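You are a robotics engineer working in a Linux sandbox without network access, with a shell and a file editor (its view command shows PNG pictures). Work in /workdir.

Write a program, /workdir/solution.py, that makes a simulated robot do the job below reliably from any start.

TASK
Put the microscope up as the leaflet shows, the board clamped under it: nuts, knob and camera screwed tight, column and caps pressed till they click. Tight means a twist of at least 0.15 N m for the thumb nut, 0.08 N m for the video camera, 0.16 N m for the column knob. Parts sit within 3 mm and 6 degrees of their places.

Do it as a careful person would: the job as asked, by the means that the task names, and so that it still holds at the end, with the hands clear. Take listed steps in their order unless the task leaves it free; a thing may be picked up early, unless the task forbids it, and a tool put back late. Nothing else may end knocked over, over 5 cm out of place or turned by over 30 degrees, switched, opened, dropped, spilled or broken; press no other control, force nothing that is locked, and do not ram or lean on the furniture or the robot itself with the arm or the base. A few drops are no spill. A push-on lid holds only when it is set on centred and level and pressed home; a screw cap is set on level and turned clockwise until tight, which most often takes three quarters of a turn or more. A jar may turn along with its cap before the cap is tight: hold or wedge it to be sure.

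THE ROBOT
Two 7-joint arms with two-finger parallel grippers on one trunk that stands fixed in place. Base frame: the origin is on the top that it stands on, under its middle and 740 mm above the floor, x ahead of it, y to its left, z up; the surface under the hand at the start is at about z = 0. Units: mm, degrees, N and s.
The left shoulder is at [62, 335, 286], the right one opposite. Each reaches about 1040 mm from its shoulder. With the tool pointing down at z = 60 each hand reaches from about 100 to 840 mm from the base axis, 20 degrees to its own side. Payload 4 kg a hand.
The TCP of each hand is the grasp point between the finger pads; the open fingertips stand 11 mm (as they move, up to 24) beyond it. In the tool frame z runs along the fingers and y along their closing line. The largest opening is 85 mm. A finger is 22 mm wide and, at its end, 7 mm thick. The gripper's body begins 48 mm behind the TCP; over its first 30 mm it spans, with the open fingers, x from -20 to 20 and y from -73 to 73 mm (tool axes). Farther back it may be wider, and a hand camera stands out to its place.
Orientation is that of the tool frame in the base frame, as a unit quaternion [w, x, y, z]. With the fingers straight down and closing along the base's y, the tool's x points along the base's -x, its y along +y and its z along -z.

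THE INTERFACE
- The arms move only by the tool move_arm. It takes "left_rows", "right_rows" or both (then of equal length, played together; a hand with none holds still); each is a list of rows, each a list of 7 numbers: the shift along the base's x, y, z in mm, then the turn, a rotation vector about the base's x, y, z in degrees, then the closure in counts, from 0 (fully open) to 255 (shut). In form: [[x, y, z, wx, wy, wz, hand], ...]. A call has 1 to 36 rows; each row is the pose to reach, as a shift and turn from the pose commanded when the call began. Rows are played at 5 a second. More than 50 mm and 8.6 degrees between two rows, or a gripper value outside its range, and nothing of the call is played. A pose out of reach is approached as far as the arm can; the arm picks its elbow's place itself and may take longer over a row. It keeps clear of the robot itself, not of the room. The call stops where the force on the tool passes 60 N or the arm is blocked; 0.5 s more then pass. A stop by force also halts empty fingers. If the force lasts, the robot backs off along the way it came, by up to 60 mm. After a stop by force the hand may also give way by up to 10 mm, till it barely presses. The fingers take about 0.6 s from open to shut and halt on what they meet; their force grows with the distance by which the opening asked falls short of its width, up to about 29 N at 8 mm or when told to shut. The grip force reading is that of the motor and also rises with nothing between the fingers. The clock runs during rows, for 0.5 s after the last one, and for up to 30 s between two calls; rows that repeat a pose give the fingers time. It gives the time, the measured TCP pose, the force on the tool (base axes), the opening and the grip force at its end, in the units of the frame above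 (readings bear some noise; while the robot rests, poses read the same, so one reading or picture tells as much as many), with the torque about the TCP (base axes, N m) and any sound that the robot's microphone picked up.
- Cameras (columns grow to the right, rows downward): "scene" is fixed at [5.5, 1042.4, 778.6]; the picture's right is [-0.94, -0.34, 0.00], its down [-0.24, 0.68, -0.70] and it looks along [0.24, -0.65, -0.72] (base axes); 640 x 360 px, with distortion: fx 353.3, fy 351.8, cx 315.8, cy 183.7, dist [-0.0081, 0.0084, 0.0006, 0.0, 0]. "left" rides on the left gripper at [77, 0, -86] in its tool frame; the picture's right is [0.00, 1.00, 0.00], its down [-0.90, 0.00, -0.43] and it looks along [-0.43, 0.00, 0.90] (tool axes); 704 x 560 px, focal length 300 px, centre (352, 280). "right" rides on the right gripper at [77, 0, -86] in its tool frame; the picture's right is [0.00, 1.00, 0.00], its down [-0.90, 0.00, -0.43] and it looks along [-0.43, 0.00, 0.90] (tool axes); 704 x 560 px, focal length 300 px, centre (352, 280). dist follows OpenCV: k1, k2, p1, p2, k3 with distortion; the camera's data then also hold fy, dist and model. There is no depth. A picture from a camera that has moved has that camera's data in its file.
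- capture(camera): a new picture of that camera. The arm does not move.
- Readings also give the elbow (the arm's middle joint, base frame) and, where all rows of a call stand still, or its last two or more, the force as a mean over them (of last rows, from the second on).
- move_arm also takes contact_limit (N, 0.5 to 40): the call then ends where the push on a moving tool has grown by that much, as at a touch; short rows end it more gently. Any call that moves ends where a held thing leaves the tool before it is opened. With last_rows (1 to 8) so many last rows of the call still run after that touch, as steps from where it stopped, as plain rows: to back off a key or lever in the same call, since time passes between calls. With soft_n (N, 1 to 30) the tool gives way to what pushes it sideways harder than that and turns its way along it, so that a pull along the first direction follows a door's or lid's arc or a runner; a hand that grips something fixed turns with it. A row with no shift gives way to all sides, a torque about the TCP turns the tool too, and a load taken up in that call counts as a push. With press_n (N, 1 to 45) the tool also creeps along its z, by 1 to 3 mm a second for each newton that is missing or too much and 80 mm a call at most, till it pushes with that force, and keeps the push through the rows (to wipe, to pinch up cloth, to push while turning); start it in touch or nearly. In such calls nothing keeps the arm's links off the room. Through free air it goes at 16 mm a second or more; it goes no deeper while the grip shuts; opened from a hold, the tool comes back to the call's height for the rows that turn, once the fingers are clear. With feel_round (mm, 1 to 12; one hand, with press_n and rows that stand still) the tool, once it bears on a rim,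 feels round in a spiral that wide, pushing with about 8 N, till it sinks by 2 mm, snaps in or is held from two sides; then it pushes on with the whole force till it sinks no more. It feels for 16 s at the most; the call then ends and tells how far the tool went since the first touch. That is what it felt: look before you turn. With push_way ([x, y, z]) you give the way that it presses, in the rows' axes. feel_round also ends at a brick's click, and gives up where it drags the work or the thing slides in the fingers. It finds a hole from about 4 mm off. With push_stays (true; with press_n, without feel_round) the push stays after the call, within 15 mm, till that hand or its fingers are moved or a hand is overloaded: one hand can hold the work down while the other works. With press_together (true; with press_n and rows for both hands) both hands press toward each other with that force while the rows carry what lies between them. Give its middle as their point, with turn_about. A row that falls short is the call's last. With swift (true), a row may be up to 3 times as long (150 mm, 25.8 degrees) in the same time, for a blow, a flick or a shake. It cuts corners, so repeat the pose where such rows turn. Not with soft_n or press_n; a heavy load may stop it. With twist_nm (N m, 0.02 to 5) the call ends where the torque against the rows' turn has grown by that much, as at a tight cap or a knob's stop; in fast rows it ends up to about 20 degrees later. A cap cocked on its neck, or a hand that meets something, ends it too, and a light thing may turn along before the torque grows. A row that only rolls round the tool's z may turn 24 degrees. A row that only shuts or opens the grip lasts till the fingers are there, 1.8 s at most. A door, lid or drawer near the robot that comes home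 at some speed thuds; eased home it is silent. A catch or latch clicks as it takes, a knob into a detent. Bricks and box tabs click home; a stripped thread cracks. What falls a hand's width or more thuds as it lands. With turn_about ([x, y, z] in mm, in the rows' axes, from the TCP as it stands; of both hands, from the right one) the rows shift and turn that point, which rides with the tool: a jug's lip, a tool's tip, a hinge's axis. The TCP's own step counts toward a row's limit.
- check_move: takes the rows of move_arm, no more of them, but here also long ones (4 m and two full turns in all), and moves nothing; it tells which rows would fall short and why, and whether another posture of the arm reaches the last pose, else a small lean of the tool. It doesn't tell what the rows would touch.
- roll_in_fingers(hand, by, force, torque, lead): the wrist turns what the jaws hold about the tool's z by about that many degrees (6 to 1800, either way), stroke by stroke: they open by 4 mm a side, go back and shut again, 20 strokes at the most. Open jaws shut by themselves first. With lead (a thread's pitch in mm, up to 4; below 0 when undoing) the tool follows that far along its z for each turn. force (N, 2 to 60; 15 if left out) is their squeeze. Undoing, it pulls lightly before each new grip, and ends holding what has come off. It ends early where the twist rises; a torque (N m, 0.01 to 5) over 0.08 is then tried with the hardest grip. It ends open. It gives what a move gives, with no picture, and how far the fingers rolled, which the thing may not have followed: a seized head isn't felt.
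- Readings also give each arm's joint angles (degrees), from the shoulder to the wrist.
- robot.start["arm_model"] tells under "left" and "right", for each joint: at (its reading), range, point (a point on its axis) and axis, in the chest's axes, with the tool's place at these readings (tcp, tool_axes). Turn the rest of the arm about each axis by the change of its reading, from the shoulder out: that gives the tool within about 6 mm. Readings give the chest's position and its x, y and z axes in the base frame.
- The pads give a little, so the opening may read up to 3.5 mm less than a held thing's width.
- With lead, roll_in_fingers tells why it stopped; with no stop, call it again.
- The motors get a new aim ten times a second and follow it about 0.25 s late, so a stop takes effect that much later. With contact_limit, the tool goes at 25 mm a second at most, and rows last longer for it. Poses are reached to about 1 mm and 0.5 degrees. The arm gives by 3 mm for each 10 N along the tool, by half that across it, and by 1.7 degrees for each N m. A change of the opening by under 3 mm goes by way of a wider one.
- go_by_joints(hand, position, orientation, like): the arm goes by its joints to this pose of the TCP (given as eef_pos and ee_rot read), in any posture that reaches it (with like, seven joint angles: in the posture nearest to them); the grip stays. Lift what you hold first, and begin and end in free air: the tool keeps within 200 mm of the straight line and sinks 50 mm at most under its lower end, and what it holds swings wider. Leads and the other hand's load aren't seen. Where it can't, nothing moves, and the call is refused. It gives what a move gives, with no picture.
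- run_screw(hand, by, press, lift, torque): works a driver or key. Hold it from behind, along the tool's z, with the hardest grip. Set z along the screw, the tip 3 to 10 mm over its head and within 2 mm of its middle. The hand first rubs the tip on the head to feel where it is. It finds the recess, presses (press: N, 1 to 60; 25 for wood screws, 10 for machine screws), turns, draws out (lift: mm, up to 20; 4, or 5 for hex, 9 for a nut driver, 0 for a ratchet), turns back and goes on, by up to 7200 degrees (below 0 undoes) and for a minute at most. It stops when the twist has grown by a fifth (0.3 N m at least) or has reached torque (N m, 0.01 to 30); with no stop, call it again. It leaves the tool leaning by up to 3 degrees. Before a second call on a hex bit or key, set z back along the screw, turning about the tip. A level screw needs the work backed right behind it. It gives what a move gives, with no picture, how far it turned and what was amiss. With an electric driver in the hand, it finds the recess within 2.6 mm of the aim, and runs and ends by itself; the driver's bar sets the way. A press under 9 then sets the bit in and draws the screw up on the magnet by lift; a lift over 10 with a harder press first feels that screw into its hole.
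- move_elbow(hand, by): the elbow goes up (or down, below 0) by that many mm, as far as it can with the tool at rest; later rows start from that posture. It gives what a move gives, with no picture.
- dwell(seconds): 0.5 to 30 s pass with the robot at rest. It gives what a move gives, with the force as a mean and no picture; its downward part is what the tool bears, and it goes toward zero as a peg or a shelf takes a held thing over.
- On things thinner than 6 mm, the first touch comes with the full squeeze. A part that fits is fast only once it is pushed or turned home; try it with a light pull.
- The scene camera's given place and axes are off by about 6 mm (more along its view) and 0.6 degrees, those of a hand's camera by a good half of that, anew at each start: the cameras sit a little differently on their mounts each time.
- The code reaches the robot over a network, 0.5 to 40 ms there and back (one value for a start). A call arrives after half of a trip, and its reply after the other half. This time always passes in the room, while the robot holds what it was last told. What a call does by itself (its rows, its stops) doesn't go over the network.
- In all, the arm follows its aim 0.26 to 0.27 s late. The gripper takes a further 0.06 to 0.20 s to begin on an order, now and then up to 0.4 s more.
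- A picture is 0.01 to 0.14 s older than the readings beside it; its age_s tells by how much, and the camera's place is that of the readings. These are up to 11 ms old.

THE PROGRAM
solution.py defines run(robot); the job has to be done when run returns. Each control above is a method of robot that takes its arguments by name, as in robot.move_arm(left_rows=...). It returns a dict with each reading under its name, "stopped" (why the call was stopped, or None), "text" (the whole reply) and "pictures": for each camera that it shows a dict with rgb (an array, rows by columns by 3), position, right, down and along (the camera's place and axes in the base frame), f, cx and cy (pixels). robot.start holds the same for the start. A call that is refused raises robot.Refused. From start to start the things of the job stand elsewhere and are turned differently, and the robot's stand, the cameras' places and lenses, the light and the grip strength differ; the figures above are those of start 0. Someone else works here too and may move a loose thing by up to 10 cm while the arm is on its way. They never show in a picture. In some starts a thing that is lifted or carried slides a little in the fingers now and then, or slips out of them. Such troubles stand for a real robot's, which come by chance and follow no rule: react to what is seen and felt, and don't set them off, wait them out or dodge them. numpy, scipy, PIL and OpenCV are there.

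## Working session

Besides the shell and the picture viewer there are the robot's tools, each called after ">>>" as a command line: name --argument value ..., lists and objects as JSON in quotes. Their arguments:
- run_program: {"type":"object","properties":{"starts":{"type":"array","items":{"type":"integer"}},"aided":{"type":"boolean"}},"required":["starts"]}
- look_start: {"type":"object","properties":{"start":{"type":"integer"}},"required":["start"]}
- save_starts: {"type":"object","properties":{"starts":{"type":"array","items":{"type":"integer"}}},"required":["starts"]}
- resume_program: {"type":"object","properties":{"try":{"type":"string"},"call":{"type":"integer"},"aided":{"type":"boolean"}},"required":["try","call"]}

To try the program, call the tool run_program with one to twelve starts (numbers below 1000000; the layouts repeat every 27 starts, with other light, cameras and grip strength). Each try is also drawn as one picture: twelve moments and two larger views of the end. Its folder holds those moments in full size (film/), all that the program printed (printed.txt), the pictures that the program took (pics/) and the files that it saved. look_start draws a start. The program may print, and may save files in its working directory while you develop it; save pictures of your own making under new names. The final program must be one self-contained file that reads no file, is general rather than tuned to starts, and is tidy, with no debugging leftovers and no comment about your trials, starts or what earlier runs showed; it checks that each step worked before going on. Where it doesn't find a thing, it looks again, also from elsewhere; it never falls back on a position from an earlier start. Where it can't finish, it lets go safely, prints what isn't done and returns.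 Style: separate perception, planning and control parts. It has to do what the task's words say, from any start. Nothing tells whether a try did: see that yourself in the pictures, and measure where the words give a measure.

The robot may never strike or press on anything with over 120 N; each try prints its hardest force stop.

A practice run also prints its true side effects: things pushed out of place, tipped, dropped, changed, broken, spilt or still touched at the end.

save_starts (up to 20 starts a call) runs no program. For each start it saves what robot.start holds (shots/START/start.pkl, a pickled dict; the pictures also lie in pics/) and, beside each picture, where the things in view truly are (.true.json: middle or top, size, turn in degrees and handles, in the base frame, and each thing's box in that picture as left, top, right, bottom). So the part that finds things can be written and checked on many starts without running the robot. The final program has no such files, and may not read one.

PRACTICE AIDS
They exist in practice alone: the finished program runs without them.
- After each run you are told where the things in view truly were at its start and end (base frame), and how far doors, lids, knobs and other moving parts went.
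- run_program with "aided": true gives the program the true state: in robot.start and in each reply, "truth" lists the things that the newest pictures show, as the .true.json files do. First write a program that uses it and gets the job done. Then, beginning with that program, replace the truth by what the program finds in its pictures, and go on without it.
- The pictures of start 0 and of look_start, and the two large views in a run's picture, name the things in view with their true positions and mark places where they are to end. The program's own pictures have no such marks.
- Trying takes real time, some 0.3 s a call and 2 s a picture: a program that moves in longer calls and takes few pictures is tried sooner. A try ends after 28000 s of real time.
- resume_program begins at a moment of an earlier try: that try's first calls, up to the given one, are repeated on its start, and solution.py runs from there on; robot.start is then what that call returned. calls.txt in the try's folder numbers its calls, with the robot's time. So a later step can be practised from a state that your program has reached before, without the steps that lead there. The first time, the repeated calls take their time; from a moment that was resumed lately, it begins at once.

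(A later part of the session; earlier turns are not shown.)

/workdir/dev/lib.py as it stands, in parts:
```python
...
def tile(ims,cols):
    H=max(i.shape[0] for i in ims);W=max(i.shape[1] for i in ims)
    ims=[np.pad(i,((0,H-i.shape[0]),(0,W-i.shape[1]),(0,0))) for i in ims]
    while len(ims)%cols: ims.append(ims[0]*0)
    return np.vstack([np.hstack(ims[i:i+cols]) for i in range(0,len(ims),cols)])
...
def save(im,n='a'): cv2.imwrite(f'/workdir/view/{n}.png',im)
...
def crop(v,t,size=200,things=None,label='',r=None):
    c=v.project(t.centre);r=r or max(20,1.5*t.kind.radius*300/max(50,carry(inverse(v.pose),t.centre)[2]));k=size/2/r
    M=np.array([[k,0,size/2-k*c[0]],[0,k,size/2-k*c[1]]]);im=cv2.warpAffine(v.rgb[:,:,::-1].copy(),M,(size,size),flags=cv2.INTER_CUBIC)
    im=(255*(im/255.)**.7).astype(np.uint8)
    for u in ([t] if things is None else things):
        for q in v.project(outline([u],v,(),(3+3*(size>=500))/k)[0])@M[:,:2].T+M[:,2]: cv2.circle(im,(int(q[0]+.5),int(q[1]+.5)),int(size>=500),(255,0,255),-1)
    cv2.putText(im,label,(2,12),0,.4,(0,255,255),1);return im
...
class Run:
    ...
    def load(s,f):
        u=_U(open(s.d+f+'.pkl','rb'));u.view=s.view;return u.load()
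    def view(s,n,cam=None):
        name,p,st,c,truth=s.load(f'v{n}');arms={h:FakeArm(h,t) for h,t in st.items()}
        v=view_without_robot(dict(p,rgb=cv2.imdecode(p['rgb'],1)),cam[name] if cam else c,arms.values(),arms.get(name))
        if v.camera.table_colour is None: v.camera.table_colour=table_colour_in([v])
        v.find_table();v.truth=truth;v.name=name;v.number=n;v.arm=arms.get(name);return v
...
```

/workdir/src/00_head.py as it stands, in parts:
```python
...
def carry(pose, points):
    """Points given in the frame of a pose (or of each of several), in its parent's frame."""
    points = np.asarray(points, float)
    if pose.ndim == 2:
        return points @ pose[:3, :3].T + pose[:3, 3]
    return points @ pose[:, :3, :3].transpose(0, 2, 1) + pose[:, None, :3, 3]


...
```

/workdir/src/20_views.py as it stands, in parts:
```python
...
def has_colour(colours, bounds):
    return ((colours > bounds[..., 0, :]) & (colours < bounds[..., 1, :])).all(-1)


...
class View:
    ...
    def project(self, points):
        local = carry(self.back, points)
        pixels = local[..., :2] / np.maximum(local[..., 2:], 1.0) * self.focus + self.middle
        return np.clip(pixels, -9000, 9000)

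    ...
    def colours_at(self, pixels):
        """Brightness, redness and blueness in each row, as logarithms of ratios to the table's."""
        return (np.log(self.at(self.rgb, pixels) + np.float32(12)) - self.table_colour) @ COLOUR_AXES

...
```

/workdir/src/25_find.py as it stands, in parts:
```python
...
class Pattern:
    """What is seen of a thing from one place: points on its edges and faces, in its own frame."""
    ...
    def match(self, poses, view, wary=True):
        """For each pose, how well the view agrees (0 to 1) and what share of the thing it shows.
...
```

>>> run_program --starts '[223,227,228,229,230,231,233,239,240,242]'

```text
start 223: the program ran to its end; ended at 2973 s after 1426 calls; force stops 0; side effects: none; picture: runs/034_start223/film.png
truly, at the start (base frame, mm): microscope foot middle [217.0, 94.0, 20.0], turned 90.0 degrees; stage plate middle [220.0, 302.0, 6.0], turned 11.0 degrees; logic board middle [265.0, 413.0, 15.0], turned -60.0 degrees; board clamp middle [357.0, 351.0, 5.0], turned 46.0 degrees; column spacer middle [319.0, 299.0, 12.0], turned 175.0 degrees; ring light middle [250.0, -111.0, 12.0], turned -84.0 degrees; lens arm middle [111.0, -80.0, 15.0], turned -94.0 degrees; zoom lens middle [358.0, -274.0, 38.0], turned -115.0 degrees; screen bracket middle [372.0, -64.0, 10.0], turned -87.0 degrees; small screen middle [458.0, -220.0, 55.0], turned -95.0 degrees; side lamp middle [403.0, 183.0, 9.0], turned -125.0 degrees; side lamp middle [512.0, -159.0, 8.0], turned -179.0 degrees; thumb nut middle [337.0, 67.0, 7.0], turned 46.0 degrees; dimmer cap middle [426.0, 544.0, 8.0], turned -76.0 degrees; thumb nut middle [462.0, 264.0, 7.0], turned 73.0 degrees; dimmer cap middle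 [386.0, 36.0, 8.0], turned 143.0 degrees
truly, at the end (base frame, mm): microscope foot middle [217.0, 95.0, 20.0], turned 90.0 degrees; stage plate middle [232.0, 95.0, 20.0], turned -90.0 degrees; logic board middle [232.0, 95.0, 25.0], turned 90.0 degrees; board clamp middle [232.0, 133.0, 27.0], turned 90.0 degrees; column spacer middle [162.0, 94.0, 56.0], turned 90.0 degrees; board clamp middle [232.0, 56.0, 27.0], turned -90.0 degrees; column spacer middle [162.0, 94.0, 134.0], turned 90.0 degrees; ring light middle [205.0, 94.0, 79.0], turned 90.0 degrees; lens arm middle [202.0, 94.0, 106.0], turned 90.0 degrees; zoom lens middle [233.0, 94.0, 111.0], turned -76.0 degrees; screen bracket middle [162.0, 143.0, 155.0], turned 90.0 degrees; small screen middle [163.0, 184.0, 195.0], turned 90.0 degrees; side lamp middle [231.0, 164.0, 51.0], turned 90.0 degrees; side lamp middle [233.0, 26.0, 51.0], turned -90.0 degrees; thumb nut middle [232.0, 137.0, 38.0], turned 48.0 degrees; dimmer cap middle [274.0, 23.0, 22.0], turned -155.0 degrees
== left side lamp call 1426 t 2973 cpu 3 END t 2973 cpu 335 mb 323

start 227: the program ran to its end; ended at 2359 s after 1177 calls; force stops 0; side effects: none; picture: runs/034_start227/film.png
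truly, at the start (base frame, mm): microscope foot middle [285.0, -80.0, 20.0], turned -90.0 degrees; stage plate middle [360.0, 405.0, 6.0], turned -89.0 degrees; logic board middle [348.0, 295.0, 15.0], turned -92.0 degrees; board clamp middle [475.0, -133.0, 5.0], turned 89.0 degrees; column spacer middle [535.0, 230.0, 12.0], turned -44.0 degrees; board clamp middle [398.0, 2.0, 5.0], turned -167.0 degrees; column spacer middle [453.0, -15.0, 12.0], turned 74.0 degrees; ring light middle [54.0, -151.0, 12.0], turned -140.0 degrees; lens arm middle [205.0, -395.0, 15.0], turned 98.0 degrees; zoom lens middle [249.0, -492.0, 38.0], turned 171.0 degrees; screen bracket middle [390.0, -334.0, 10.0], turned -88.0 degrees; small screen middle [474.0, -408.0, 55.0], turned -89.0 degrees; side lamp middle [402.0, -140.0, 8.0], turned 69.0 degrees; side lamp middle [190.0, -228.0, 8.0], turned 87.0 degrees; thumb nut middle [319.0, 223.0, 7.0], turned 79.0 degrees; dimmer cap middle [157.0, -175.0, 8.0], turned 133.0 degrees
truly, at the end (base frame, mm): microscope foot middle [285.0, -80.0, 20.0], turned -90.0 degrees; stage plate middle [269.0, -81.0, 20.0], turned 90.0 degrees; logic board middle [270.0, -80.0, 25.0], turned -90.0 degrees; column spacer middle [340.0, -80.0, 56.0], turned -89.0 degrees; board clamp middle [269.0, -118.0, 27.0], turned -90.0 degrees; column spacer middle [340.0, -80.0, 134.0], turned 91.0 degrees; ring light middle [297.0, -81.0, 80.0], turned -89.0 degrees; lens arm middle [300.0, -81.0, 106.0], turned -89.0 degrees; zoom lens middle [270.0, -82.0, 111.0], turned -135.0 degrees; screen bracket middle [340.0, -129.0, 156.0], turned -89.0 degrees; small screen middle [398.0, 71.0, 7.0], turned -42.0 degrees; side lamp middle [270.0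, -149.0, 51.0], turned -90.0 degrees; side lamp middle [270.0, -11.0, 51.0], turned 90.0 degrees; dimmer cap middle [228.0, -8.0, 22.0], turned 150.0 degrees; thumb nut middle [270.0, -122.0, 38.0], turned 145.0 degrees; dimmer cap middle [228.0, -152.0, 22.0], turned 87.0 degrees
Not done: screen. END t 2359 cpu 253 mb 318

start 228: the program ran to its end; ended at 2113 s after 1147 calls; force stops 0; side effects: none; picture: runs/034_start228/film.png
truly, at the start (base frame, mm): microscope foot middle [330.0, 159.0, 20.0], turned 3.0 degrees; stage plate middle [369.0, 327.0, 6.0], turned -144.0 degrees; logic board middle [252.0, 455.0, 15.0], turned -84.0 degrees; board clamp middle [344.0, 550.0, 5.0], turned -7.0 degrees; column spacer middle [477.0, 115.0, 12.0], turned 73.0 degrees; board clamp middle [176.0, 336.0, 5.0], turned -52.0 degrees; column spacer middle [108.0, 187.0, 12.0], turned 149.0 degrees; ring light middle [259.0, -27.0, 12.0], turned 169.0 degrees; lens arm middle [271.0, -189.0, 15.0], turned -81.0 degrees; zoom lens middle [148.0, -250.0, 38.0], turned 137.0 degrees; screen bracket middle [365.0, -112.0, 10.0], turned 92.0 degrees; small screen middle [467.0, -215.0, 55.0], turned -90.0 degrees; side lamp middle [156.0, -127.0, 9.0], turned 168.0 degrees; side lamp middle [252.0, -302.0, 8.0], turned 14.0 degrees; dimmer cap middle [329.0, 439.0, 8.0], turned 17.0 degrees; thumb nut middle [158.0, 269.0, 7.0], turned -122.0 degrees
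truly, at the end (base frame, mm): microscope foot middle [328.0, 161.0, 20.0], turned 1.0 degrees; stage plate middle [329.0, 146.0, 20.0], turned -179.0 degrees; logic board middle [328.0, 146.0, 25.0], turned 2.0 degrees; board clamp middle [367.0, 147.0, 27.0], turned 2.0 degrees; column spacer middle [327.0, 217.0, 56.0], turned -180.0 degrees; board clamp middle [290.0, 145.0, 27.0], turned -179.0 degrees; column spacer middle [327.0, 216.0, 134.0], turned -180.0 degrees; ring light middle [327.0, 174.0, 79.0], turned 0.0 degrees; lens arm middle [327.0, 177.0, 106.0], turned 0.0 degrees; zoom lens middle [328.0, 146.0, 111.0], turned 80.0 degrees; screen bracket middle [376.0, 217.0, 155.0], turned 1.0 degrees; small screen middle [417.0, 217.0, 195.0], turned 1.0 degrees; side lamp middle [397.0, 148.0, 51.0], turned 1.0 degrees; side lamp middle [259.0, 145.0, 51.0], turned -179.0 degrees; thumb nut middle [286.0, 145.0, 38.0], turned 36.0 degrees; dimmer cap middle [257.0, 103.0, 22.0], turned -101.0 degrees
The microscope is put up. END t 2113 cpu 114 mb 340

start 229: the program ran to its end; ended at 3046 s after 1428 calls; force stops 0; side effects: none; picture: runs/034_start229/film.png
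truly, at the start (base frame, mm): microscope foot middle [178.0, 11.0, 20.0], turned 1.0 degrees; stage plate middle [321.0, 269.0, 6.0], turned 170.0 degrees; logic board middle [217.0, 241.0, 15.0], turned -91.0 degrees; board clamp middle [362.0, 182.0, 5.0], turned 54.0 degrees; column spacer middle [97.0, 184.0, 12.0], turned 68.0 degrees; board clamp middle [228.0, 160.0, 5.0], turned -88.0 degrees; column spacer middle [130.0, 435.0, 12.0], turned -105.0 degrees; ring light middle [152.0, -291.0, 12.0], turned 5.0 degrees; lens arm middle [222.0, -157.0, 15.0], turned -82.0 degrees; zoom lens middle [285.0, -336.0, 38.0], turned 62.0 degrees; screen bracket middle [324.0, -159.0, 10.0], turned 95.0 degrees; small screen middle [427.0, -360.0, 55.0], turned -90.0 degrees; side lamp middle [494.0, -410.0, 8.0], turned 172.0 degrees; side lamp middle [412.0, -207.0, 11.0], turned -93.0 degrees; thumb nut middle [372.0, 33.0, 7.0], turned -157.0 degrees; dimmer cap middle [478.0, 266.0, 8.0], turned 87.0 degrees
truly, at the end (base frame, mm): microscope foot middle [176.0, 12.0, 20.0], turned 1.0 degrees; stage plate middle [176.0, -3.0, 20.0], turned -179.0 degrees; column spacer middle [175.0, 67.0, 56.0], turned -179.0 degrees; column spacer middle [175.0, 67.0, 134.0], turned -179.0 degrees; ring light middle [176.0, 24.0, 80.0], turned 1.0 degrees; lens arm middle [176.0, 27.0, 106.0], turned 1.0 degrees; zoom lens middle [176.0, -3.0, 111.0], turned -38.0 degrees; screen bracket middle [225.0, 67.0, 155.0], turned 1.0 degrees; small screen middle [265.0, 67.0, 195.0], turned -180.0 degrees; side lamp middle [412.0, -251.0, 41.0], turned 0.0 degrees; side lamp middle [246.0, -2.0, 51.0], turned 1.0 degrees; thumb nut middle [219.0, -2.0, 38.0], turned -162.0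 degrees; dimmer cap middle [249.0, -44.0, 22.0], turned 41.0 degrees; thumb nut middle [135.0, -4.0, 38.0], turned 15.0 degrees; dimmer cap middle [105.0, -46.0, 22.0], turned -102.0 degrees; column middle [175.0, 67.0, 95.0], turned -179.0 degrees
== left side lamp call 1428 t 3046 cpu 3 END t 3046 cpu 370 mb 311

start 230: the program ran to its end; ended at 2364 s after 1185 calls; force stops 0; side effects: none; picture: runs/034_start230/film.png
truly, at the start (base frame, mm): microscope foot middle [255.0, 145.0, 20.0], turned 170.0 degrees; stage plate middle [288.0, 323.0, 6.0], turned 51.0 degrees; column spacer middle [544.0, 466.0, 12.0], turned 45.0 degrees; board clamp middle [147.0, 345.0, 5.0], turned 103.0 degrees; column spacer middle [415.0, 54.0, 12.0], turned 109.0 degrees; ring light middle [277.0, -22.0, 12.0], turned -99.0 degrees; lens arm middle [204.0, -140.0, 15.0], turned -86.0 degrees; zoom lens middle [84.0, -88.0, 38.0], turned -61.0 degrees; screen bracket middle [408.0, -51.0, 10.0], turned -99.0 degrees; small screen middle [477.0, -210.0, 55.0], turned -90.0 degrees; side lamp middle [591.0, -160.0, 8.0], turned -25.0 degrees; side lamp middle [302.0, -259.0, 9.0], turned -110.0 degrees; thumb nut middle [436.0, 159.0, 7.0], turned -125.0 degrees; dimmer cap middle [476.0, 71.0, 8.0], turned 95.0 degrees; thumb nut middle [338.0, 476.0, 7.0], turned -70.0 degrees; dimmer cap middle [113.0, 258.0, 8.0], turned 165.0 degrees
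truly, at the end (base frame, mm): microscope foot middle [255.0, 145.0, 20.0], turned 169.0 degrees; stage plate middle [257.0, 160.0, 20.0], turned -10.0 degrees; logic board middle [257.0, 160.0, 25.0], turned 170.0 degrees; board clamp middle [219.0, 167.0, 27.0], turned 169.0 degrees; column spacer middle [245.0, 91.0, 56.0], turned 169.0 degrees; board clamp middle [295.0, 153.0, 27.0], turned -10.0 degrees; column spacer middle [245.0, 91.0, 134.0], turned 169.0 degrees; ring light middle [253.0, 133.0, 79.0], turned 169.0 degrees; lens arm middle [253.0, 130.0, 106.0], turned 169.0 degrees; zoom lens middle [259.0, 160.0, 111.0], turned 1.0 degrees; screen bracket middle [197.0, 101.0, 155.0], turned 169.0 degrees; small screen middle [157.0, 109.0, 195.0], turned 170.0 degrees; side lamp middle [190.0, 173.0, 51.0], turned 169.0 degrees; side lamp middle [326.0, 146.0, 51.0], turned -11.0 degrees; thumb nut middle [216.0, 168.0, 38.0], turned -124.0 degrees; dimmer cap middle [195.0, 214.0, 22.0], turned 145.0 degrees
The microscope is put up. END t 2364 cpu 165 mb 324

start 231: the program ran to its end; ended at 2921 s after 1466 calls; force stops 0; side effects: none; picture: runs/034_start231/film.png
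truly, at the start (base frame, mm): microscope foot middle [242.0, 350.0, 20.0], turned -64.0 degrees; stage plate middle [445.0, 716.0, 6.0], turned 8.0 degrees; logic board middle [243.0, 541.0, 15.0], turned -71.0 degrees; board clamp middle [269.0, 640.0, 5.0], turned 1.0 degrees; column spacer middle [454.0, 325.0, 12.0], turned 39.0 degrees; column spacer middle [259.0, 695.0, 12.0], turned -175.0 degrees; ring light middle [158.0, 61.0, 12.0], turned 178.0 degrees; lens arm middle [161.0, -66.0, 15.0], turned 67.0 degrees; zoom lens middle [184.0, 174.0, 38.0], turned 59.0 degrees; screen bracket middle [371.0, 113.0, 10.0], turned -90.0 degrees; small screen middle [454.0, 29.0, 55.0], turned -88.0 degrees; side lamp middle [440.0, 413.0, 8.0], turned 58.0 degrees; side lamp middle [292.0, 163.0, 9.0], turned -95.0 degrees; dimmer cap middle [392.0, 315.0, 8.0], turned 150.0 degrees; thumb nut middle [325.0, 517.0, 7.0], turned -128.0 degrees; dimmer cap middle [480.0, 577.0, 8.0], turned -138.0 degrees
truly, at the end (base frame, mm): microscope foot middle [219.0, 343.0, 20.0], turned -55.0 degrees; stage plate middle [207.0, 334.0, 20.0], turned -56.0 degrees; logic board middle [207.0, 333.0, 25.0], turned -56.0 degrees; board clamp middle [228.0, 302.0, 27.0], turned -55.0 degrees; column spacer middle [264.0, 374.0, 134.0], turned 124.0 degrees; board clamp middle [184.0, 366.0, 27.0], turned 124.0 degrees; column spacer middle [264.0, 374.0, 56.0], turned 124.0 degrees; ring light middle [229.0, 350.0, 80.0], turned -56.0 degrees; lens arm middle [231.0, 352.0, 106.0], turned -56.0 degrees; zoom lens middle [206.0, 335.0, 111.0], turned 175.0 degrees; screen bracket middle [291.0, 333.0, 155.0], turned -56.0 degrees; small screen middle [455.0, 29.0,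 55.0], turned -88.0 degrees; side lamp middle [167.0, 391.0, 51.0], turned 125.0 degrees; side lamp middle [246.0, 277.0, 51.0], turned -55.0 degrees; thumb nut middle [182.0, 369.0, 38.0], turned -31.0 degrees; dimmer cap middle [213.0, 251.0, 22.0], turned 160.0 degrees
== screen call 1466 t 2921 cpu 286 END t 2921 cpu 286 mb 616

start 233: the program ran to its end; ended at 2859 s after 1456 calls; force stops 0; side effects: none; picture: runs/034_start233/film.png
truly, at the start (base frame, mm): microscope foot middle [364.0, -135.0, 20.0], turned -179.0 degrees; stage plate middle [380.0, 34.0, 6.0], turned 106.0 degrees; logic board middle [297.0, 190.0, 15.0], turned -58.0 degrees; board clamp middle [216.0, -277.0, 5.0], turned 101.0 degrees; column spacer middle [479.0, 252.0, 12.0], turned -67.0 degrees; board clamp middle [359.0, -261.0, 5.0], turned -74.0 degrees; column spacer middle [203.0, -128.0, 12.0], turned -43.0 degrees; ring light middle [287.0, -379.0, 12.0], turned 77.0 degrees; lens arm middle [307.0, -476.0, 15.0], turned -93.0 degrees; zoom lens middle [297.0, -289.0, 38.0], turned -32.0 degrees; screen bracket middle [285.0, -566.0, 10.0], turned -171.0 degrees; small screen middle [467.0, -518.0, 55.0], turned -91.0 degrees; side lamp middle [511.0, -439.0, 10.0], turned 104.0 degrees; side lamp middle [149.0, -400.0, 8.0], turned -94.0 degrees; thumb nut middle [531.0, 144.0, 7.0], turned 60.0 degrees; dimmer cap middle [281.0, 82.0, 8.0], turned 56.0 degrees
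truly, at the end (base frame, mm): microscope foot middle [366.0, -136.0, 20.0], turned -179.0 degrees; stage plate middle [367.0, -121.0, 20.0], turned -179.0 degrees; logic board middle [367.0, -121.0, 25.0], turned -179.0 degrees; board clamp middle [328.0, -122.0, 27.0], turned -179.0 degrees; column spacer middle [367.0, -191.0, 56.0], turned -178.0 degrees; board clamp middle [404.0, -120.0, 27.0], turned 1.0 degrees; column spacer middle [367.0, -191.0, 134.0], turned 2.0 degrees; ring light middle [365.0, -148.0, 79.0], turned -178.0 degrees; lens arm middle [365.0, -151.0, 106.0], turned -178.0 degrees; zoom lens middle [365.0, -121.0, 111.0], turned 89.0 degrees; screen bracket middle [318.0, -192.0, 154.0], turned -178.0 degrees; small screen middle [276.0, -193.0, 195.0], turned -178.0 degrees; side lamp middle [297.0, -121.0, 51.0], turned -179.0 degrees; side lamp middle [435.0, -120.0, 51.0], turned 1.0 degrees; thumb nut middle [324.0, -121.0, 38.0], turned -23.0 degrees; dimmer cap middle [438.0, -78.0, 22.0], turned 0.0 degrees
The microscope is put up. END t 2859 cpu 214 mb 656

start 239: the program ran to its end; ended at 3130 s after 1441 calls; force stops 0; side effects: scope screen is still touched; picture: runs/034_start239/film.png
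truly, at the start (base frame, mm): microscope foot middle [251.0, 432.0, 20.0], turned -169.0 degrees; stage plate middle [179.0, 608.0, 6.0], turned 79.0 degrees; logic board middle [270.0, 702.0, 15.0], turned -95.0 degrees; board clamp middle [249.0, 904.0, 5.0], turned -166.0 degrees; column spacer middle [167.0, 747.0, 12.0], turned 159.0 degrees; board clamp middle [353.0, 899.0, 5.0], turned -119.0 degrees; column spacer middle [53.0, 797.0, 12.0], turned -74.0 degrees; ring light middle [180.0, 280.0, 12.0], turned -92.0 degrees; lens arm middle [250.0, 192.0, 15.0], turned -90.0 degrees; zoom lens middle [231.0, 124.0, 38.0], turned 176.0 degrees; screen bracket middle [337.0, 226.0, 10.0], turned -88.0 degrees; small screen middle [416.0, 152.0, 55.0], turned -93.0 degrees; side lamp middle [66.0, 165.0, 9.0], turned 71.0 degrees; side lamp middle [431.0, 503.0, 8.0], turned 50.0 degrees; thumb nut middle [388.0, 605.0, 7.0], turned -74.0 degrees; dimmer cap middle [3.0, 638.0, 8.0], turned -167.0 degrees
truly, at the end (base frame, mm): microscope foot middle [252.0, 427.0, 20.0], turned -166.0 degrees; stage plate middle [249.0, 442.0, 20.0], turned 15.0 degrees; logic board middle [249.0, 442.0, 25.0], turned -164.0 degrees; column spacer middle [266.0, 374.0, 56.0], turned 15.0 degrees; column spacer middle [266.0, 374.0, 134.0], turned -165.0 degrees; ring light middle [255.0, 415.0, 79.0], turned -165.0 degrees; lens arm middle [256.0, 412.0, 106.0], turned -165.0 degrees; screen bracket middle [218.0, 363.0, 155.0], turned -166.0 degrees; small screen middle [179.0, 357.0, 197.0], turned -166.0 degrees; side lamp middle [421.0, 244.0, 41.0], turned 87.0 degrees; column knob middle [266.0, 374.0, 179.0], turned -23.0 degrees; charger board middle [307.0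, -410.0, 20.0], turned -90.0 degrees; board rest middle [307.0, -410.0, 6.0], turned -90.0 degrees; leaflet middle [564.0, -290.0, 133.0], turned -90.0 degrees; contact grid middle [307.0, -250.0, 6.0], turned -90.0 degrees; sleeve middle [395.0, -65.0, 37.0], turned -90.0 degrees
== left side lamp call 1441 t 3130 cpu 3 END t 3130 cpu 393 mb 326

start 240: the program ran to its end; ended at 1078 s after 498 calls; force stops 0; side effects: none; picture: runs/034_start240/film.png
truly, at the start (base frame, mm): microscope foot middle [285.0, 420.0, 20.0], turned -90.0 degrees; stage plate middle [118.0, 538.0, 6.0], turned 80.0 degrees; logic board middle [179.0, 785.0, 15.0], turned -80.0 degrees; board clamp middle [188.0, 596.0, 5.0], turned -1.0 degrees; column spacer middle [348.0, 584.0, 12.0], turned 61.0 degrees; board clamp middle [342.0, 884.0, 5.0], turned 45.0 degrees; column spacer middle [541.0, 819.0, 12.0], turned -112.0 degrees; ring light middle [155.0, 210.0, 12.0], turned -80.0 degrees; lens arm middle [276.0, 20.0, 15.0], turned 101.0 degrees; zoom lens middle [159.0, 354.0, 38.0], turned 160.0 degrees; screen bracket middle [333.0, 237.0, 10.0], turned 4.0 degrees; small screen middle [477.0, 90.0, 55.0], turned -90.0 degrees; side lamp middle [557.0, 135.0, 8.0], turned 175.0 degrees; thumb nut middle [537.0, 692.0, 7.0], turned 154.0 degrees; dimmer cap middle [359.0, 778.0, 8.0], turned 167.0 degrees; thumb nut middle [316.0, 649.0, 7.0], turned -32.0 degrees
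truly, at the end (base frame, mm): microscope foot middle [285.0, 420.0, 20.0], turned -90.0 degrees; stage plate middle [269.0, 420.0, 20.0], turned 90.0 degrees; logic board middle [269.0, 420.0, 25.0], turned -90.0 degrees; board clamp middle [269.0, 458.0, 27.0], turned 90.0 degrees; column spacer middle [348.0, 584.0, 12.0], turned 61.0 degrees; board clamp middle [269.0, 382.0, 27.0], turned -90.0 degrees; column spacer middle [541.0, 819.0, 12.0], turned -112.0 degrees; ring light middle [155.0, 210.0, 12.0], turned -80.0 degrees; lens arm middle [276.0, 20.0, 15.0], turned 101.0 degrees; zoom lens middle [159.0, 354.0, 38.0], turned 160.0 degrees; screen bracket middle [333.0, 237.0, 10.0], turned 4.0 degrees; small screen middle [477.0, 90.0, 55.0], turned -90.0 degrees; side lamp middle [507.0, 109.0, 13.0], turned -167.0 degrees; side lamp middle [557.0, 135.0, 8.0], turned 175.0 degrees; thumb nut middle [537.0, 692.0, 7.0], turned 154.0 degrees; dimmer cap middle [359.0, 778.0, 8.0], turned 167.0 degrees
== left thumb nut call 498 t 1078 cpu 11 END t 1078 cpu 111 mb 313

start 242: the program ran to its end; ended at 2340 s after 1198 calls; force stops 0; side effects: none; picture: runs/034_start242/film.png
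truly, at the start (base frame, mm): microscope foot middle [173.0, 128.0, 20.0], turned 164.0 degrees; stage plate middle [175.0, 306.0, 6.0], turned 94.0 degrees; logic board middle [231.0, 495.0, 15.0], turned -112.0 degrees; board clamp middle [388.0, 107.0, 5.0], turned 3.0 degrees; column spacer middle [413.0, 439.0, 12.0], turned -113.0 degrees; board clamp middle [492.0, 468.0, 5.0], turned -98.0 degrees; column spacer middle [206.0, 409.0, 12.0], turned 56.0 degrees; ring light middle [592.0, -172.0, 12.0], turned 114.0 degrees; lens arm middle [181.0, -207.0, 15.0], turned -169.0 degrees; zoom lens middle [291.0, -298.0, 38.0], turned 130.0 degrees; screen bracket middle [318.0, -11.0, 10.0], turned -4.0 degrees; small screen middle [452.0, -179.0, 55.0], turned -90.0 degrees; side lamp middle [265.0, -107.0, 8.0], turned 9.0 degrees; side lamp middle [285.0, -204.0, 8.0], turned -18.0 degrees; thumb nut middle [321.0, 209.0, 7.0], turned -24.0 degrees; dimmer cap middle [356.0, 160.0, 8.0], turned 65.0 degrees
truly, at the end (base frame, mm): microscope foot middle [174.0, 128.0, 20.0], turned 164.0 degrees; stage plate middle [178.0, 142.0, 20.0], turned -16.0 degrees; logic board middle [177.0, 142.0, 25.0], turned 163.0 degrees; board clamp middle [141.0, 153.0, 27.0], turned 163.0 degrees; column spacer middle [158.0, 75.0, 134.0], turned 164.0 degrees; ring light middle [170.0, 116.0, 80.0], turned 164.0 degrees; lens arm middle [169.0, 113.0, 106.0], turned 164.0 degrees; zoom lens middle [178.0, 142.0, 111.0], turned 60.0 degrees; screen bracket middle [111.0, 89.0, 155.0], turned 164.0 degrees; small screen middle [72.0, 101.0, 195.0], turned 164.0 degrees; side lamp middle [112.0, 162.0, 51.0], turned 164.0 degrees; thumb nut middle [138.0, 154.0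, 38.0], turned -42.0 degrees; dimmer cap middle [121.0, 203.0, 22.0], turned -19.0 degrees; video camera middle [178.0, 143.0, 165.0], turned -15.0 degrees; column knob middle [158.0, 75.0, 179.0], turned 129.0 degrees
The microscope is put up. END t 2340 cpu 201 mb 331
```

```bash
cd /workdir; ./tr 034
```

```text
start223: stage plate: the stage plate slipped out of the fingers|left side lamp: the part isn't to be seen in its place|2 left side lamp: the part is no longer where it was seen|left side lamp: no hand can bring the part to its place|screen: the part doesn't go into its place|screen: the part doesn't sit in its place|screen: the part doesn't go into its place|left side lamp: no hand can bring the part to its place|
start227: screen: the part is no longer where it was seen|2 screen: no hand can bring the part to its place|Giving up: the screen couldn't be fitted.|
start228: 
start229: 2 left side lamp: the part is no longer where it was seen|left side lamp: no hand can bring the part to its place|screen: the part doesn't go into its place|screen: the part lies differently than it was seen|2 left side lamp: the part is no longer where it was seen|
start230: right dimmer cap: the fingers didn't get hold of the part|right dimmer cap: the part lies differently than it was seen|screen bracket: the screen bracket slipped out of the fingers|screen bracket: the part is no longer where it was seen|
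start231: left board clamp: the fingers didn't get hold of the part|left board clamp: the part lies differently than it was seen|right thumb nut: the thumb nut slipped out of the fingers|left thumb nut: the fingers didn't get hold of the part|left thumb nut: the part lies differently than it was seen|left thumb nut: the fingers didn't get hold of the part|left thumb nut: the part is no longer where it was seen|2 column: the column slipped out of the fingers|lens arm: the part can't be put in its place as it is held|
start233: stage plate: the stage plate slipped out of the fingers|column: the column slipped out of the fingers|2 ring light: the part lies differently than it was seen|screen: the part doesn't go into its place|
start239: right side lamp: the part is no longer where it was seen|left side lamp: no hand can bring the part to its place|2 left side lamp: the part is no longer where it was seen|left side lamp: no hand can bring the part to its place|
start240: 7 left thumb nut: the part is no longer where it was seen|
start242: stage plate: the stage plate slipped out of the fingers|upper spacer: the column spacer slipped out of the fingers|
```

```bash
cd /workdir && ls -l --time-style=+%H:%M solution.py runs/034_*/log.txt | awk '{print $6,$7}' | tr '\n' ' '; echo; ./sm 034_start227 "== screen call" | head -30; ./sm 034_start229 "== left side lamp" | head -60
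```

```text
23:20 runs/034_start223/log.txt 23:09 runs/034_start227/log.txt 23:03 runs/034_start228/log.txt 23:19 runs/034_start229/log.txt 23:06 runs/034_start230/log.txt 23:20 runs/034_start231/log.txt 23:18 runs/034_start233/log.txt 23:49 runs/034_start239/log.txt 22:36 runs/034_start240/log.txt 23:07 runs/034_start242/log.txt 22:12 solution.py 
== screen call 1124 t 2120 cpu 158
 PLAN screen right cost 1.4 w 14 z [0 0 -100] tip [0 0 38] from [474.6 -409.2 61] 1s
 again v95 screen False marks 0.00 0.00 delta [0 0 0 0 0 -0]
screen: the part is no longer where it was seen
== screen call 1132 t 2141 cpu 159
 fallen v99 x4 0.19 [421 -56 42] [0 0 -10]; 0.14 [345 -172 217] [0 -1 10]; 8s
 fallen v103 x4 0.48 [402 75 7] [0 -10 -0]; 0.47 [404 79 7] [0 -10 0]; 37s
 SEEK screen [474.6 -409.2 61] v103 (array([402 , 75.1, 7.1]), array([0., -1., -0]))
screen: no hand can bring the part to its place
== screen call 1152 t 2210 cpu 206
 fallen v107 x4 0.54 [402 75 7] [0 -10 -0]; 0.50 [405 79 7] [0 -10 0]; 17s
 fallen v111 x4 0.52 [402 76 7] [0 -10 -0]; 0.42 [402 76 5] [0 -10 -0]; 28s
 SEEK screen [402 75.1 7.1] v111 (array([402.1, 75.6, 7.1]), array([0., -1., -0]))
screen: no hand can bring the part to its place
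Giving up: the screen couldn't be fitted.
Not done: screen.
END t 2359 cpu 253 mb 318
== left side lamp call 1041 t 1926 cpu 82
 PLAN left side lamp VIA [368 299.5 6.1] right cost 25.5 w 18 z [0 -100 -0] tip [-22.1 -6.9 62.3] from [490.5 -407.1 8] 13s
 again v84 side lamp True marks 0.47 0.06 delta [0.4 0.2 0.2 0.2 -0.3 -0.4]
 held v85 side lamp True marks 0.31 0.22 0.31 0.38 delta [-0.2 4.7 0 4.3 0.2 -7.6]
 held v86 side lamp True marks 0.31 0.39 0.23 0.27 delta [-0.2 4.8 0 4.3 0.2 -7.7]
 held v87 side lamp True marks 0.37 0.37 0.39 0.37 delta [-0.5 0.1 -0.2 -2.8 0.4 3.9]
 lowered side lamp to 4.6 side [1.2 1.5]
== left side lamp call 1075 t 2008 cpu 95
 PLAN left side lamp VIA [427.8 -249.9 4.5] left cost 17.1 w 12 z [0 -82 -57] tip [0 0.5 28] from [360 260 7.8] 6s
 again v88 side lamp True marks 0.45 0.02 0.56 delta [4.4 -0.2 0 0.4 0.5 -2]
 held v89 side lamp True marks 0.34 0.36 0.34 0.36 delta [0.1 -0.2 -0.2 -0.1 -0.2 0.2]
 exact rack [0 -0.7 0 0 0 -0.3]
 lowered side lamp to 1.0 side [0.1 -0.4]
== left side lamp call 1109 t 2086 cpu 102
 PLAN left side lamp left cost 7.6 w 18 z [6 -31 -95] tip [-19.6 -4.5 49.5] from [418.9 -250.7 43.9] 2s
 sits v90 side lamp False marks 0.15 0.19 0.19 delta [0 0 0 0 0 0]
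 again v90 side lamp False marks delta [0 0 0 0 0 0]
left side lamp: the part is no longer where it was seen
== left side lamp call 1113 t 2100 cpu 104
 fallen v94 x4 0.24 [134 233 14] [-10 0 -2]; 0.00 [145 148 14] [-10 0 -2]; 18s
 fallen v98 x4 0.00 [185 16 30] [0 10 0]; 0.09 [154 61 89] [9 0 4]; 10s
 fallen v102 x4 0.35 [-67 -846 114] [-10 -1 -2]; 0.31 [-51 -823 111] [-10 1 -0]; 16s
 fallen v106 x4 0.38 [227 -558 14] [-10 0 -2]; 0.37 [227 -558 14] [-10 0 -2]; 2s
 SEEK side lamp [418.9 -250.7 43.9] v106 (array([227.3, -557.9, 14.5]), array([-1 , 0 , -0.2]))
 PLAN left side lamp VIA [427.8 -249.9 4.5] left cost 27.9 w 18 z [71 0 -71] tip [-17.1 0 58.6] from [227.3 -557.9 14.5] 21s
 again v107 side lamp False marks 0.09 0.08 delta [0 0 0 0 0 -0]
left side lamp: the part is no longer where it was seen
== left side lamp call 1172 t 2320 cpu 173
 fallen v111 x4 0.43 [-166 -1044 14] [-10 0 -2]; 0.40 [-156 -1039 17] [-10 -1 -0]; 6s
 fallen v115 x4 0.05 [126 -1006 12] [9 0 4]; 0.04 [123 -1006 13] [9 0 4]; 0s
 fallen v119 x4 0.52 [151 180 14] [-10 0 -2]; 0.57 [121 247 13] [0 -10 1]; 6s
 fallen v123 x4 0.26 [84 34 94] [9 0 4]; 0.00 [242 -121 14] [-10 0 -2]; 12s
 fallen v127 x4 0.16 [188 78 18] [0 10 0]; 0.16 [181 87 22] [0 10 0]; 8s
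 fallen v130 x3 0.39 [-80 -861 111] [-10 -1 -0]; 0.32 [-61 -837 114] [-10 0 1]; 13s
 fallen v134 x4 0.40 [198 -588 8] [0 10 0]; 0.36 [199 -588 7] [0 10 1]; 2s
 SEEK side lamp [227.3 -557.9 14.5] v134 (array([198 , -588 , 7.8]), array([-0., 1., 0]))
left side lamp: no hand can bring the part to its place
== screen call 1250 t 2569 cpu 228
 PLAN screen right cost 1.0 w 14 z [0 0 -100] tip [0 0 38] from [427.7 -360 61] 1s
 again v135 screen True marks 0.81 0.84 0.84 delta [1.2 -1.3 -1 0 -1.1 -0.2]
 held v136 screen True marks 0.85 0.87 0.84 0.86 delta [-1 0.2 -4.9 0.2 1.6 0.2]
 measure v136 foot True marks 0.56 0.17 delta [1 -1.6 0 0 0 0.2]
 exact screen bracket [0.3 -0.1 0 0 0 -0.2]
 lowered screen to -5.4 side [1.2 0.3]
 held v137 screen True marks 0.83 0.84 0.83 0.85 delta [0.2 0 -1.6 0 0.1 0.1]
 measure v137 foot True marks 0.56 0.53 delta [0 -0.1 0 0 0 0.1]
 exact screen bracket [0.3 -0.2 0 0 0 -0.3]
 lowered screen to -5.8 side [1.3 0.7]
 held v138 screen True marks 0.85 0.85 0.73 0.85 delta [0.1 -0.1 -0.5 -0.1 0 0.1]
 measure v138 foot True marks 0.56 0.06 delta [0.5 0 0 0 0 -0]
 exact screen bracket [0.1 -0.1 0 0 0 -0.3]
 lowered screen to -7.2 side [0.9 0.4]
screen: the part doesn't go into its place
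 held v139 screen True marks 0.81 0.76 0.76 0.76 delta [0.1 -0.3 -0.7 -0.3 0.1 0.2]
 lowered screen to -5.5 side [0.9 0]
== screen call 1317 t 2671 cpu 231
 PLAN screen right cost 0.8 w 14 z [0 0 -100] tip [0 0 38] from [380 300 54] 1s
 again v140 screen True marks 0.74 0.88 0.88 delta [-1 0.3 -1.1 1.8 0.2 179.5]
screen: the part lies differently than it was seen
== screen call 1321 t 2683 cpu 232
```

```bash
cd /workdir && ./ctx 034_start227 "thud" 5 1 130 3; echo; ./sm 034_start240 "== left thumb" | head -14; echo;  ./sm 034_start239 "== right side lamp" | grep -v -E "measure|exact|fallen" | head -36; echo; ./sm 034_start223 "== left side lamp" | grep -v -E "measure|exact" | head -22
```

```text
== left thumb nut call 319 t 580 cpu 57
 PLAN left thumb nut left cost 3.5 w 24 z [12 0 -99] tip [1.2 0 3.8] from [537.7 692.4 7.1] 0s
 again v46 thumb nut False marks 0.16 delta [0 0 0 0 0 0]
left thumb nut: the part is no longer where it was seen
== left thumb nut call 328 t 600 cpu 57
 fallen v50 x4 0.83 [538 692 7] [0 0 10]; 0.83 [537 692 7] [0 0 10]; 4s
 fallen v54 x4 0.85 [537 692 7] [0 0 10]; 0.84 [537 692 7] [0 0 10]; 4s
 SEEK thumb nut [537.7 692.4 7.1] v54 (array([537.3, 692 , 7.1]), array([0., 0., 1]))
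 PLAN left thumb nut left cost 3.0 w 24 z [12 0 -99] tip [1.2 0 3.8] from [537.3 692 7.1] 0s
 again v55 thumb nut False marks 0.14 delta [0 0 0 0 0 0]
left thumb nut: the part is no longer where it was seen
== left thumb nut call 356 t 680 cpu 66
 fallen v59 x4 0.85 [537 692 7] [0 0 10]; 0.83 [537 692 7] [0 0 10]; 4s
 fallen v63 x4 0.86 [537 692 7] [0 0 10]; 0.86 [537 692 7] [0 0 10]; 4s

== right side lamp call 928 t 1695 cpu 81
 PLAN right side lamp VIA [422.6 262.1 4.5] right cost 18.9 w 12 z [0 -57 -82] tip [0 4.1 25.3] from [69.9 168.9 7.9] 29s
 again v82 side lamp True marks 0.59 0.04 0.63 delta [-0.1 -0.1 -0.3 0.3 -0.3 -0.3]
 held v83 side lamp True marks 0.46 0.46 0.46 0.46 delta [-0.4 -0.9 0 -1.6 0.7 -0]
 lowered side lamp to 0.6 side [0.1 0.2]
== right side lamp call 965 t 1782 cpu 111
 PLAN right side lamp VIA [332.5 463 13.9] left cost 10.2 w 12 z [0 0 -100] tip [0 0 22.5] from [421.5 252.2 43.9] 25s
 sits v84 side lamp False marks 0.23 0.23 0.23 delta [0 0 0 0 0 -0]
 again v84 side lamp False marks delta [0 0 0 0 0 -0]
right side lamp: the part is no longer where it was seen
== right side lamp call 974 t 1834 cpu 136
 SEEK side lamp [421.5 252.2 43.9] v96 (array([326.5, -547.6, 14.5]), array([-1 , 0 , -0.2]))
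 PLAN right side lamp VIA [532 20.5 6.1] left cost 24.3 w 12 z [0 -100 -0] tip [0 -5.2 28.7] from [435.6 504.6 10.7] 19s
 again v97 side lamp True marks 0.64 0.06 0.61 delta [-0.5 -0.1 0.4 0.3 0.4 -0.3]
 held v98 side lamp True marks 0.41 0.42 0.42 0.42 delta [0 -0.7 0 2.6 -0.3 0.1]
 lowered side lamp to 1.3 side [0.8 -0.3]
== right side lamp call 1035 t 2040 cpu 209
 PLAN right side lamp VIA [425.9 322 4.6] left cost 18.1 w 12 z [0 -82 -57] tip [0 0.5 28] from [540 60 7.8] 9s
 again v99 side lamp True marks 0.54 0.05 0.55 delta [-0.3 -0.3 0.2 0 0.6 0.3]
 held v100 side lamp True marks 0.19 0.44 0.44 0.44 delta [0.1 6.2 -0.2 11.5 -0.2 0.2]
 held v101 side lamp True marks 0.21 0.46 0.46 0.42 delta [0.2 6.6 -0.4 12 -0.3 0.2]
 held v102 side lamp True marks 0.49 0.49 0.49 0.49 delta [0 -0.4 0.3 -0.7 0.1 0.2]
 lowered side lamp to 1.5 side [-0.3 1.7]
== right side lamp call 1072 t 2112 cpu 219
 PLAN right side lamp left cost 9.1 w 18 z [6 31 -95] tip [-21.5 3.1 52.8] from [416.6 321.9 43.9] 2s
 sits v103 side lamp True marks 0.49 0.56 0.56 delta [-0.5 -1.5 0.3 0.2 -1.2 0.1]
 again v103 side lamp True marks delta [-0.5 -1.5 0.3 0.2 -1.2 0.1]
 held v104 side lamp True marks 0.47 0.47 0.47 0.49 delta [0 -0.6 1.3 0 0 -0.2]
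 lowered side lamp to 1.5 side [0.2 0.3]
 sits v105 side lamp True marks 0.57 0.49 0.54 delta [0.4 0 0 -0.2 -3.6 -0.9]
right side lamp: done
== left side lamp call 1108 t 2174 cpu 223
left side lamp: no hand can bring the part to its place
== screen call 1108 t 2174 cpu 228
 PLAN screen left cost 1.5 w 14 z [0 0 -100] tip [0 0 56] from [416.5 152.2 61] 2s
 again v106 screen True marks 0.80 0.82 0.80 delta [1.3 1.4 -0.9 1 -0.1 0.2]

== left side lamp call 1088 t 2108 cpu 105
 PLAN left side lamp left cost 9.7 w 12 z [0 -82 -57] tip [0 4 31.2] from [508.5 -156.2 8] 0s
 again v128 side lamp True marks 0.54 0.04 0.54 delta [0.1 -0.4 -0.8 -0.8 0.4 1.4]
 held v129 side lamp False marks 0.00 0.06 0.04 0.02 delta [0 0 0 0 0 0]
 held v130 side lamp False marks 0.00 0.06 0.08 0.06 delta [0 0 0 0 0 -0]
 lowered side lamp to 0.0 side [1.1 0.6]
 sits v131 side lamp False marks 0.23 0.10 0.08 delta [0 1 0.6 -1.3 -0.3 0.5]
left side lamp: the part isn't to be seen in its place
== left side lamp call 1120 t 2168 cpu 108
 fallen v135 x4 0.39 [545 164 82] [-10 -2 -0]; 0.34 [545 165 77] [-10 0 -2]; 36s
 fallen v139 x4 0.29 [233 180 28] [-10 2 -1]; 0.21 [531 -12 15] [-9 -5 0]; 8s
 fallen v143 x4 0.58 [455 -136 106] [0 -10 1]; 0.52 [454 -134 111] [0 -10 0]; 32s
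 SEEK side lamp [233.2 19.4 53.4] v143 (array([455.4, -136.4, 106.3]), array([0 , -1 , 0.1]))
 PLAN left side lamp VIA [469.5 -110.8 4.5] right cost 11.2 w 12 z [0 71 -71] tip [0 -0.4 29.8] from [455.4 -136.4 106.3] 7s
 again v144 side lamp False marks 0.04 0.01 delta [0 0 0 0 0 0]
left side lamp: the part is no longer where it was seen
== left side lamp call 1158 t 2347 cpu 192
 fallen v148 x4 0.32 [232 22 51] [1 0 10]; 0.32 [519 -734 22] [0 10 0]; 16s
 fallen v152 x4 0.40 [367 -378 44] [-10 -2 -0]; 0.30 [232 21 52] [0 0 10]; 29s
 SEEK side lamp [455.4 -136.4 106.3] v152 (array([366.7, -378 , 44]), array([-1 , -0.2, -0]))
 PLAN left side lamp VIA [469.5 -110.8 4.5] right cost 19.1 w 18 z [88 28 -38] tip [-15.2 1.4 61.7] from [366.7 -378 44] 10s
 again v153 side lamp False marks 0.03 0.02 delta [0 0 0 0 0 -0]
```

```bash
cd /workdir && cat >> dev/lib.py <<'E'
def parts_of_mark(t,v,sc):
    P=Pattern(t,v.eye,150,sc);c=v.colours_at(v.project(carry(t.pose,P.spots)));ok=has_colour(c,P.bounds);m,s=P.match(t.pose,v,False)
    return 'mark %.2f share %.2f colours %.2f n %d'%(m,s,ok.mean(),len(ok)),{k:(int((P.bounds[:,0,0]==k).sum()),round(float(ok[P.bounds[:,0,0]==k].mean()),2),np.median(c[P.bounds[:,0,0]==k],0).round(2).tolist()) for k in set(P.bounds[:,0,0].tolist())}
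def case(r,f):
    a=Run(r).load(f)
    if f[0]=='a': return a[0],a[1],a[3]
    if f[0]=='s': a[0].pose=a[1];return a[0],a[2],a[3]
    return a[0],a[1],()
E
cat > /tmp/a.py <<'E'
exec(open('dev/lib.py').read())
ims=[]
for r,f in (('034_start240','again46'),('034_start229','again90'),('034_start239','again84'),('034_start223','held129'),('034_start223','sits131'),('034_start229','held136'),('034_start227','again95')):
    t,v,sc=case(r,f);print(r,f,*parts_of_mark(t,v,sc));ims.append(crop(v,t,300,label=r[-3:]+f))
ims.append(cv2.resize(Run('034_start223').view(129).rgb[:,:,::-1],(300,240)))
save(tile(ims,4))
E
python /tmp/a.py
```

```text
034_start240 again46 mark 0.16 share 1.00 colours 0.22 n 139 {-1.3: (139, 0.22, [0.99, 0.06, -0.2])}
034_start229 again90 mark 0.18 share 0.86 colours 0.94 n 140 {-2.5: (17, 0.94, [-0.81, 0.12, -0.12]), -1.0: (123, 0.93, [-0.02, 0.1, -0.09])}
034_start239 again84 mark 0.15 share 1.00 colours 0.96 n 117 {-2.5: (4, 0.25, [-0.07, 0.12, -0.13]), -1.0: (113, 0.98, [0.05, 0.12, -0.12])}
034_start223 held129 mark 0.00 share 0.00 colours 0.57 n 150 {-2.5: (45, 1.0, [-1.43, 0.08, -0.04]), -1.0: (105, 0.39, [-1.21, 0.1, -0.07])}
034_start223 sits131 mark 0.55 share 0.04 colours 0.89 n 150 {-2.5: (26, 1.0, [-0.99, 0.11, -0.1]), -1.0: (124, 0.86, [-0.28, 0.09, -0.08])}
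034_start229 held136 mark 0.61 share 0.49 colours 0.99 n 150 {-2.5: (150, 0.99, [-1.44, 0.11, -0.09])}
034_start227 again95 mark 0.00 share 1.00 colours 0.05 n 150 {-2.5: (150, 0.05, [0.08, 0.0, 0.0])}
```

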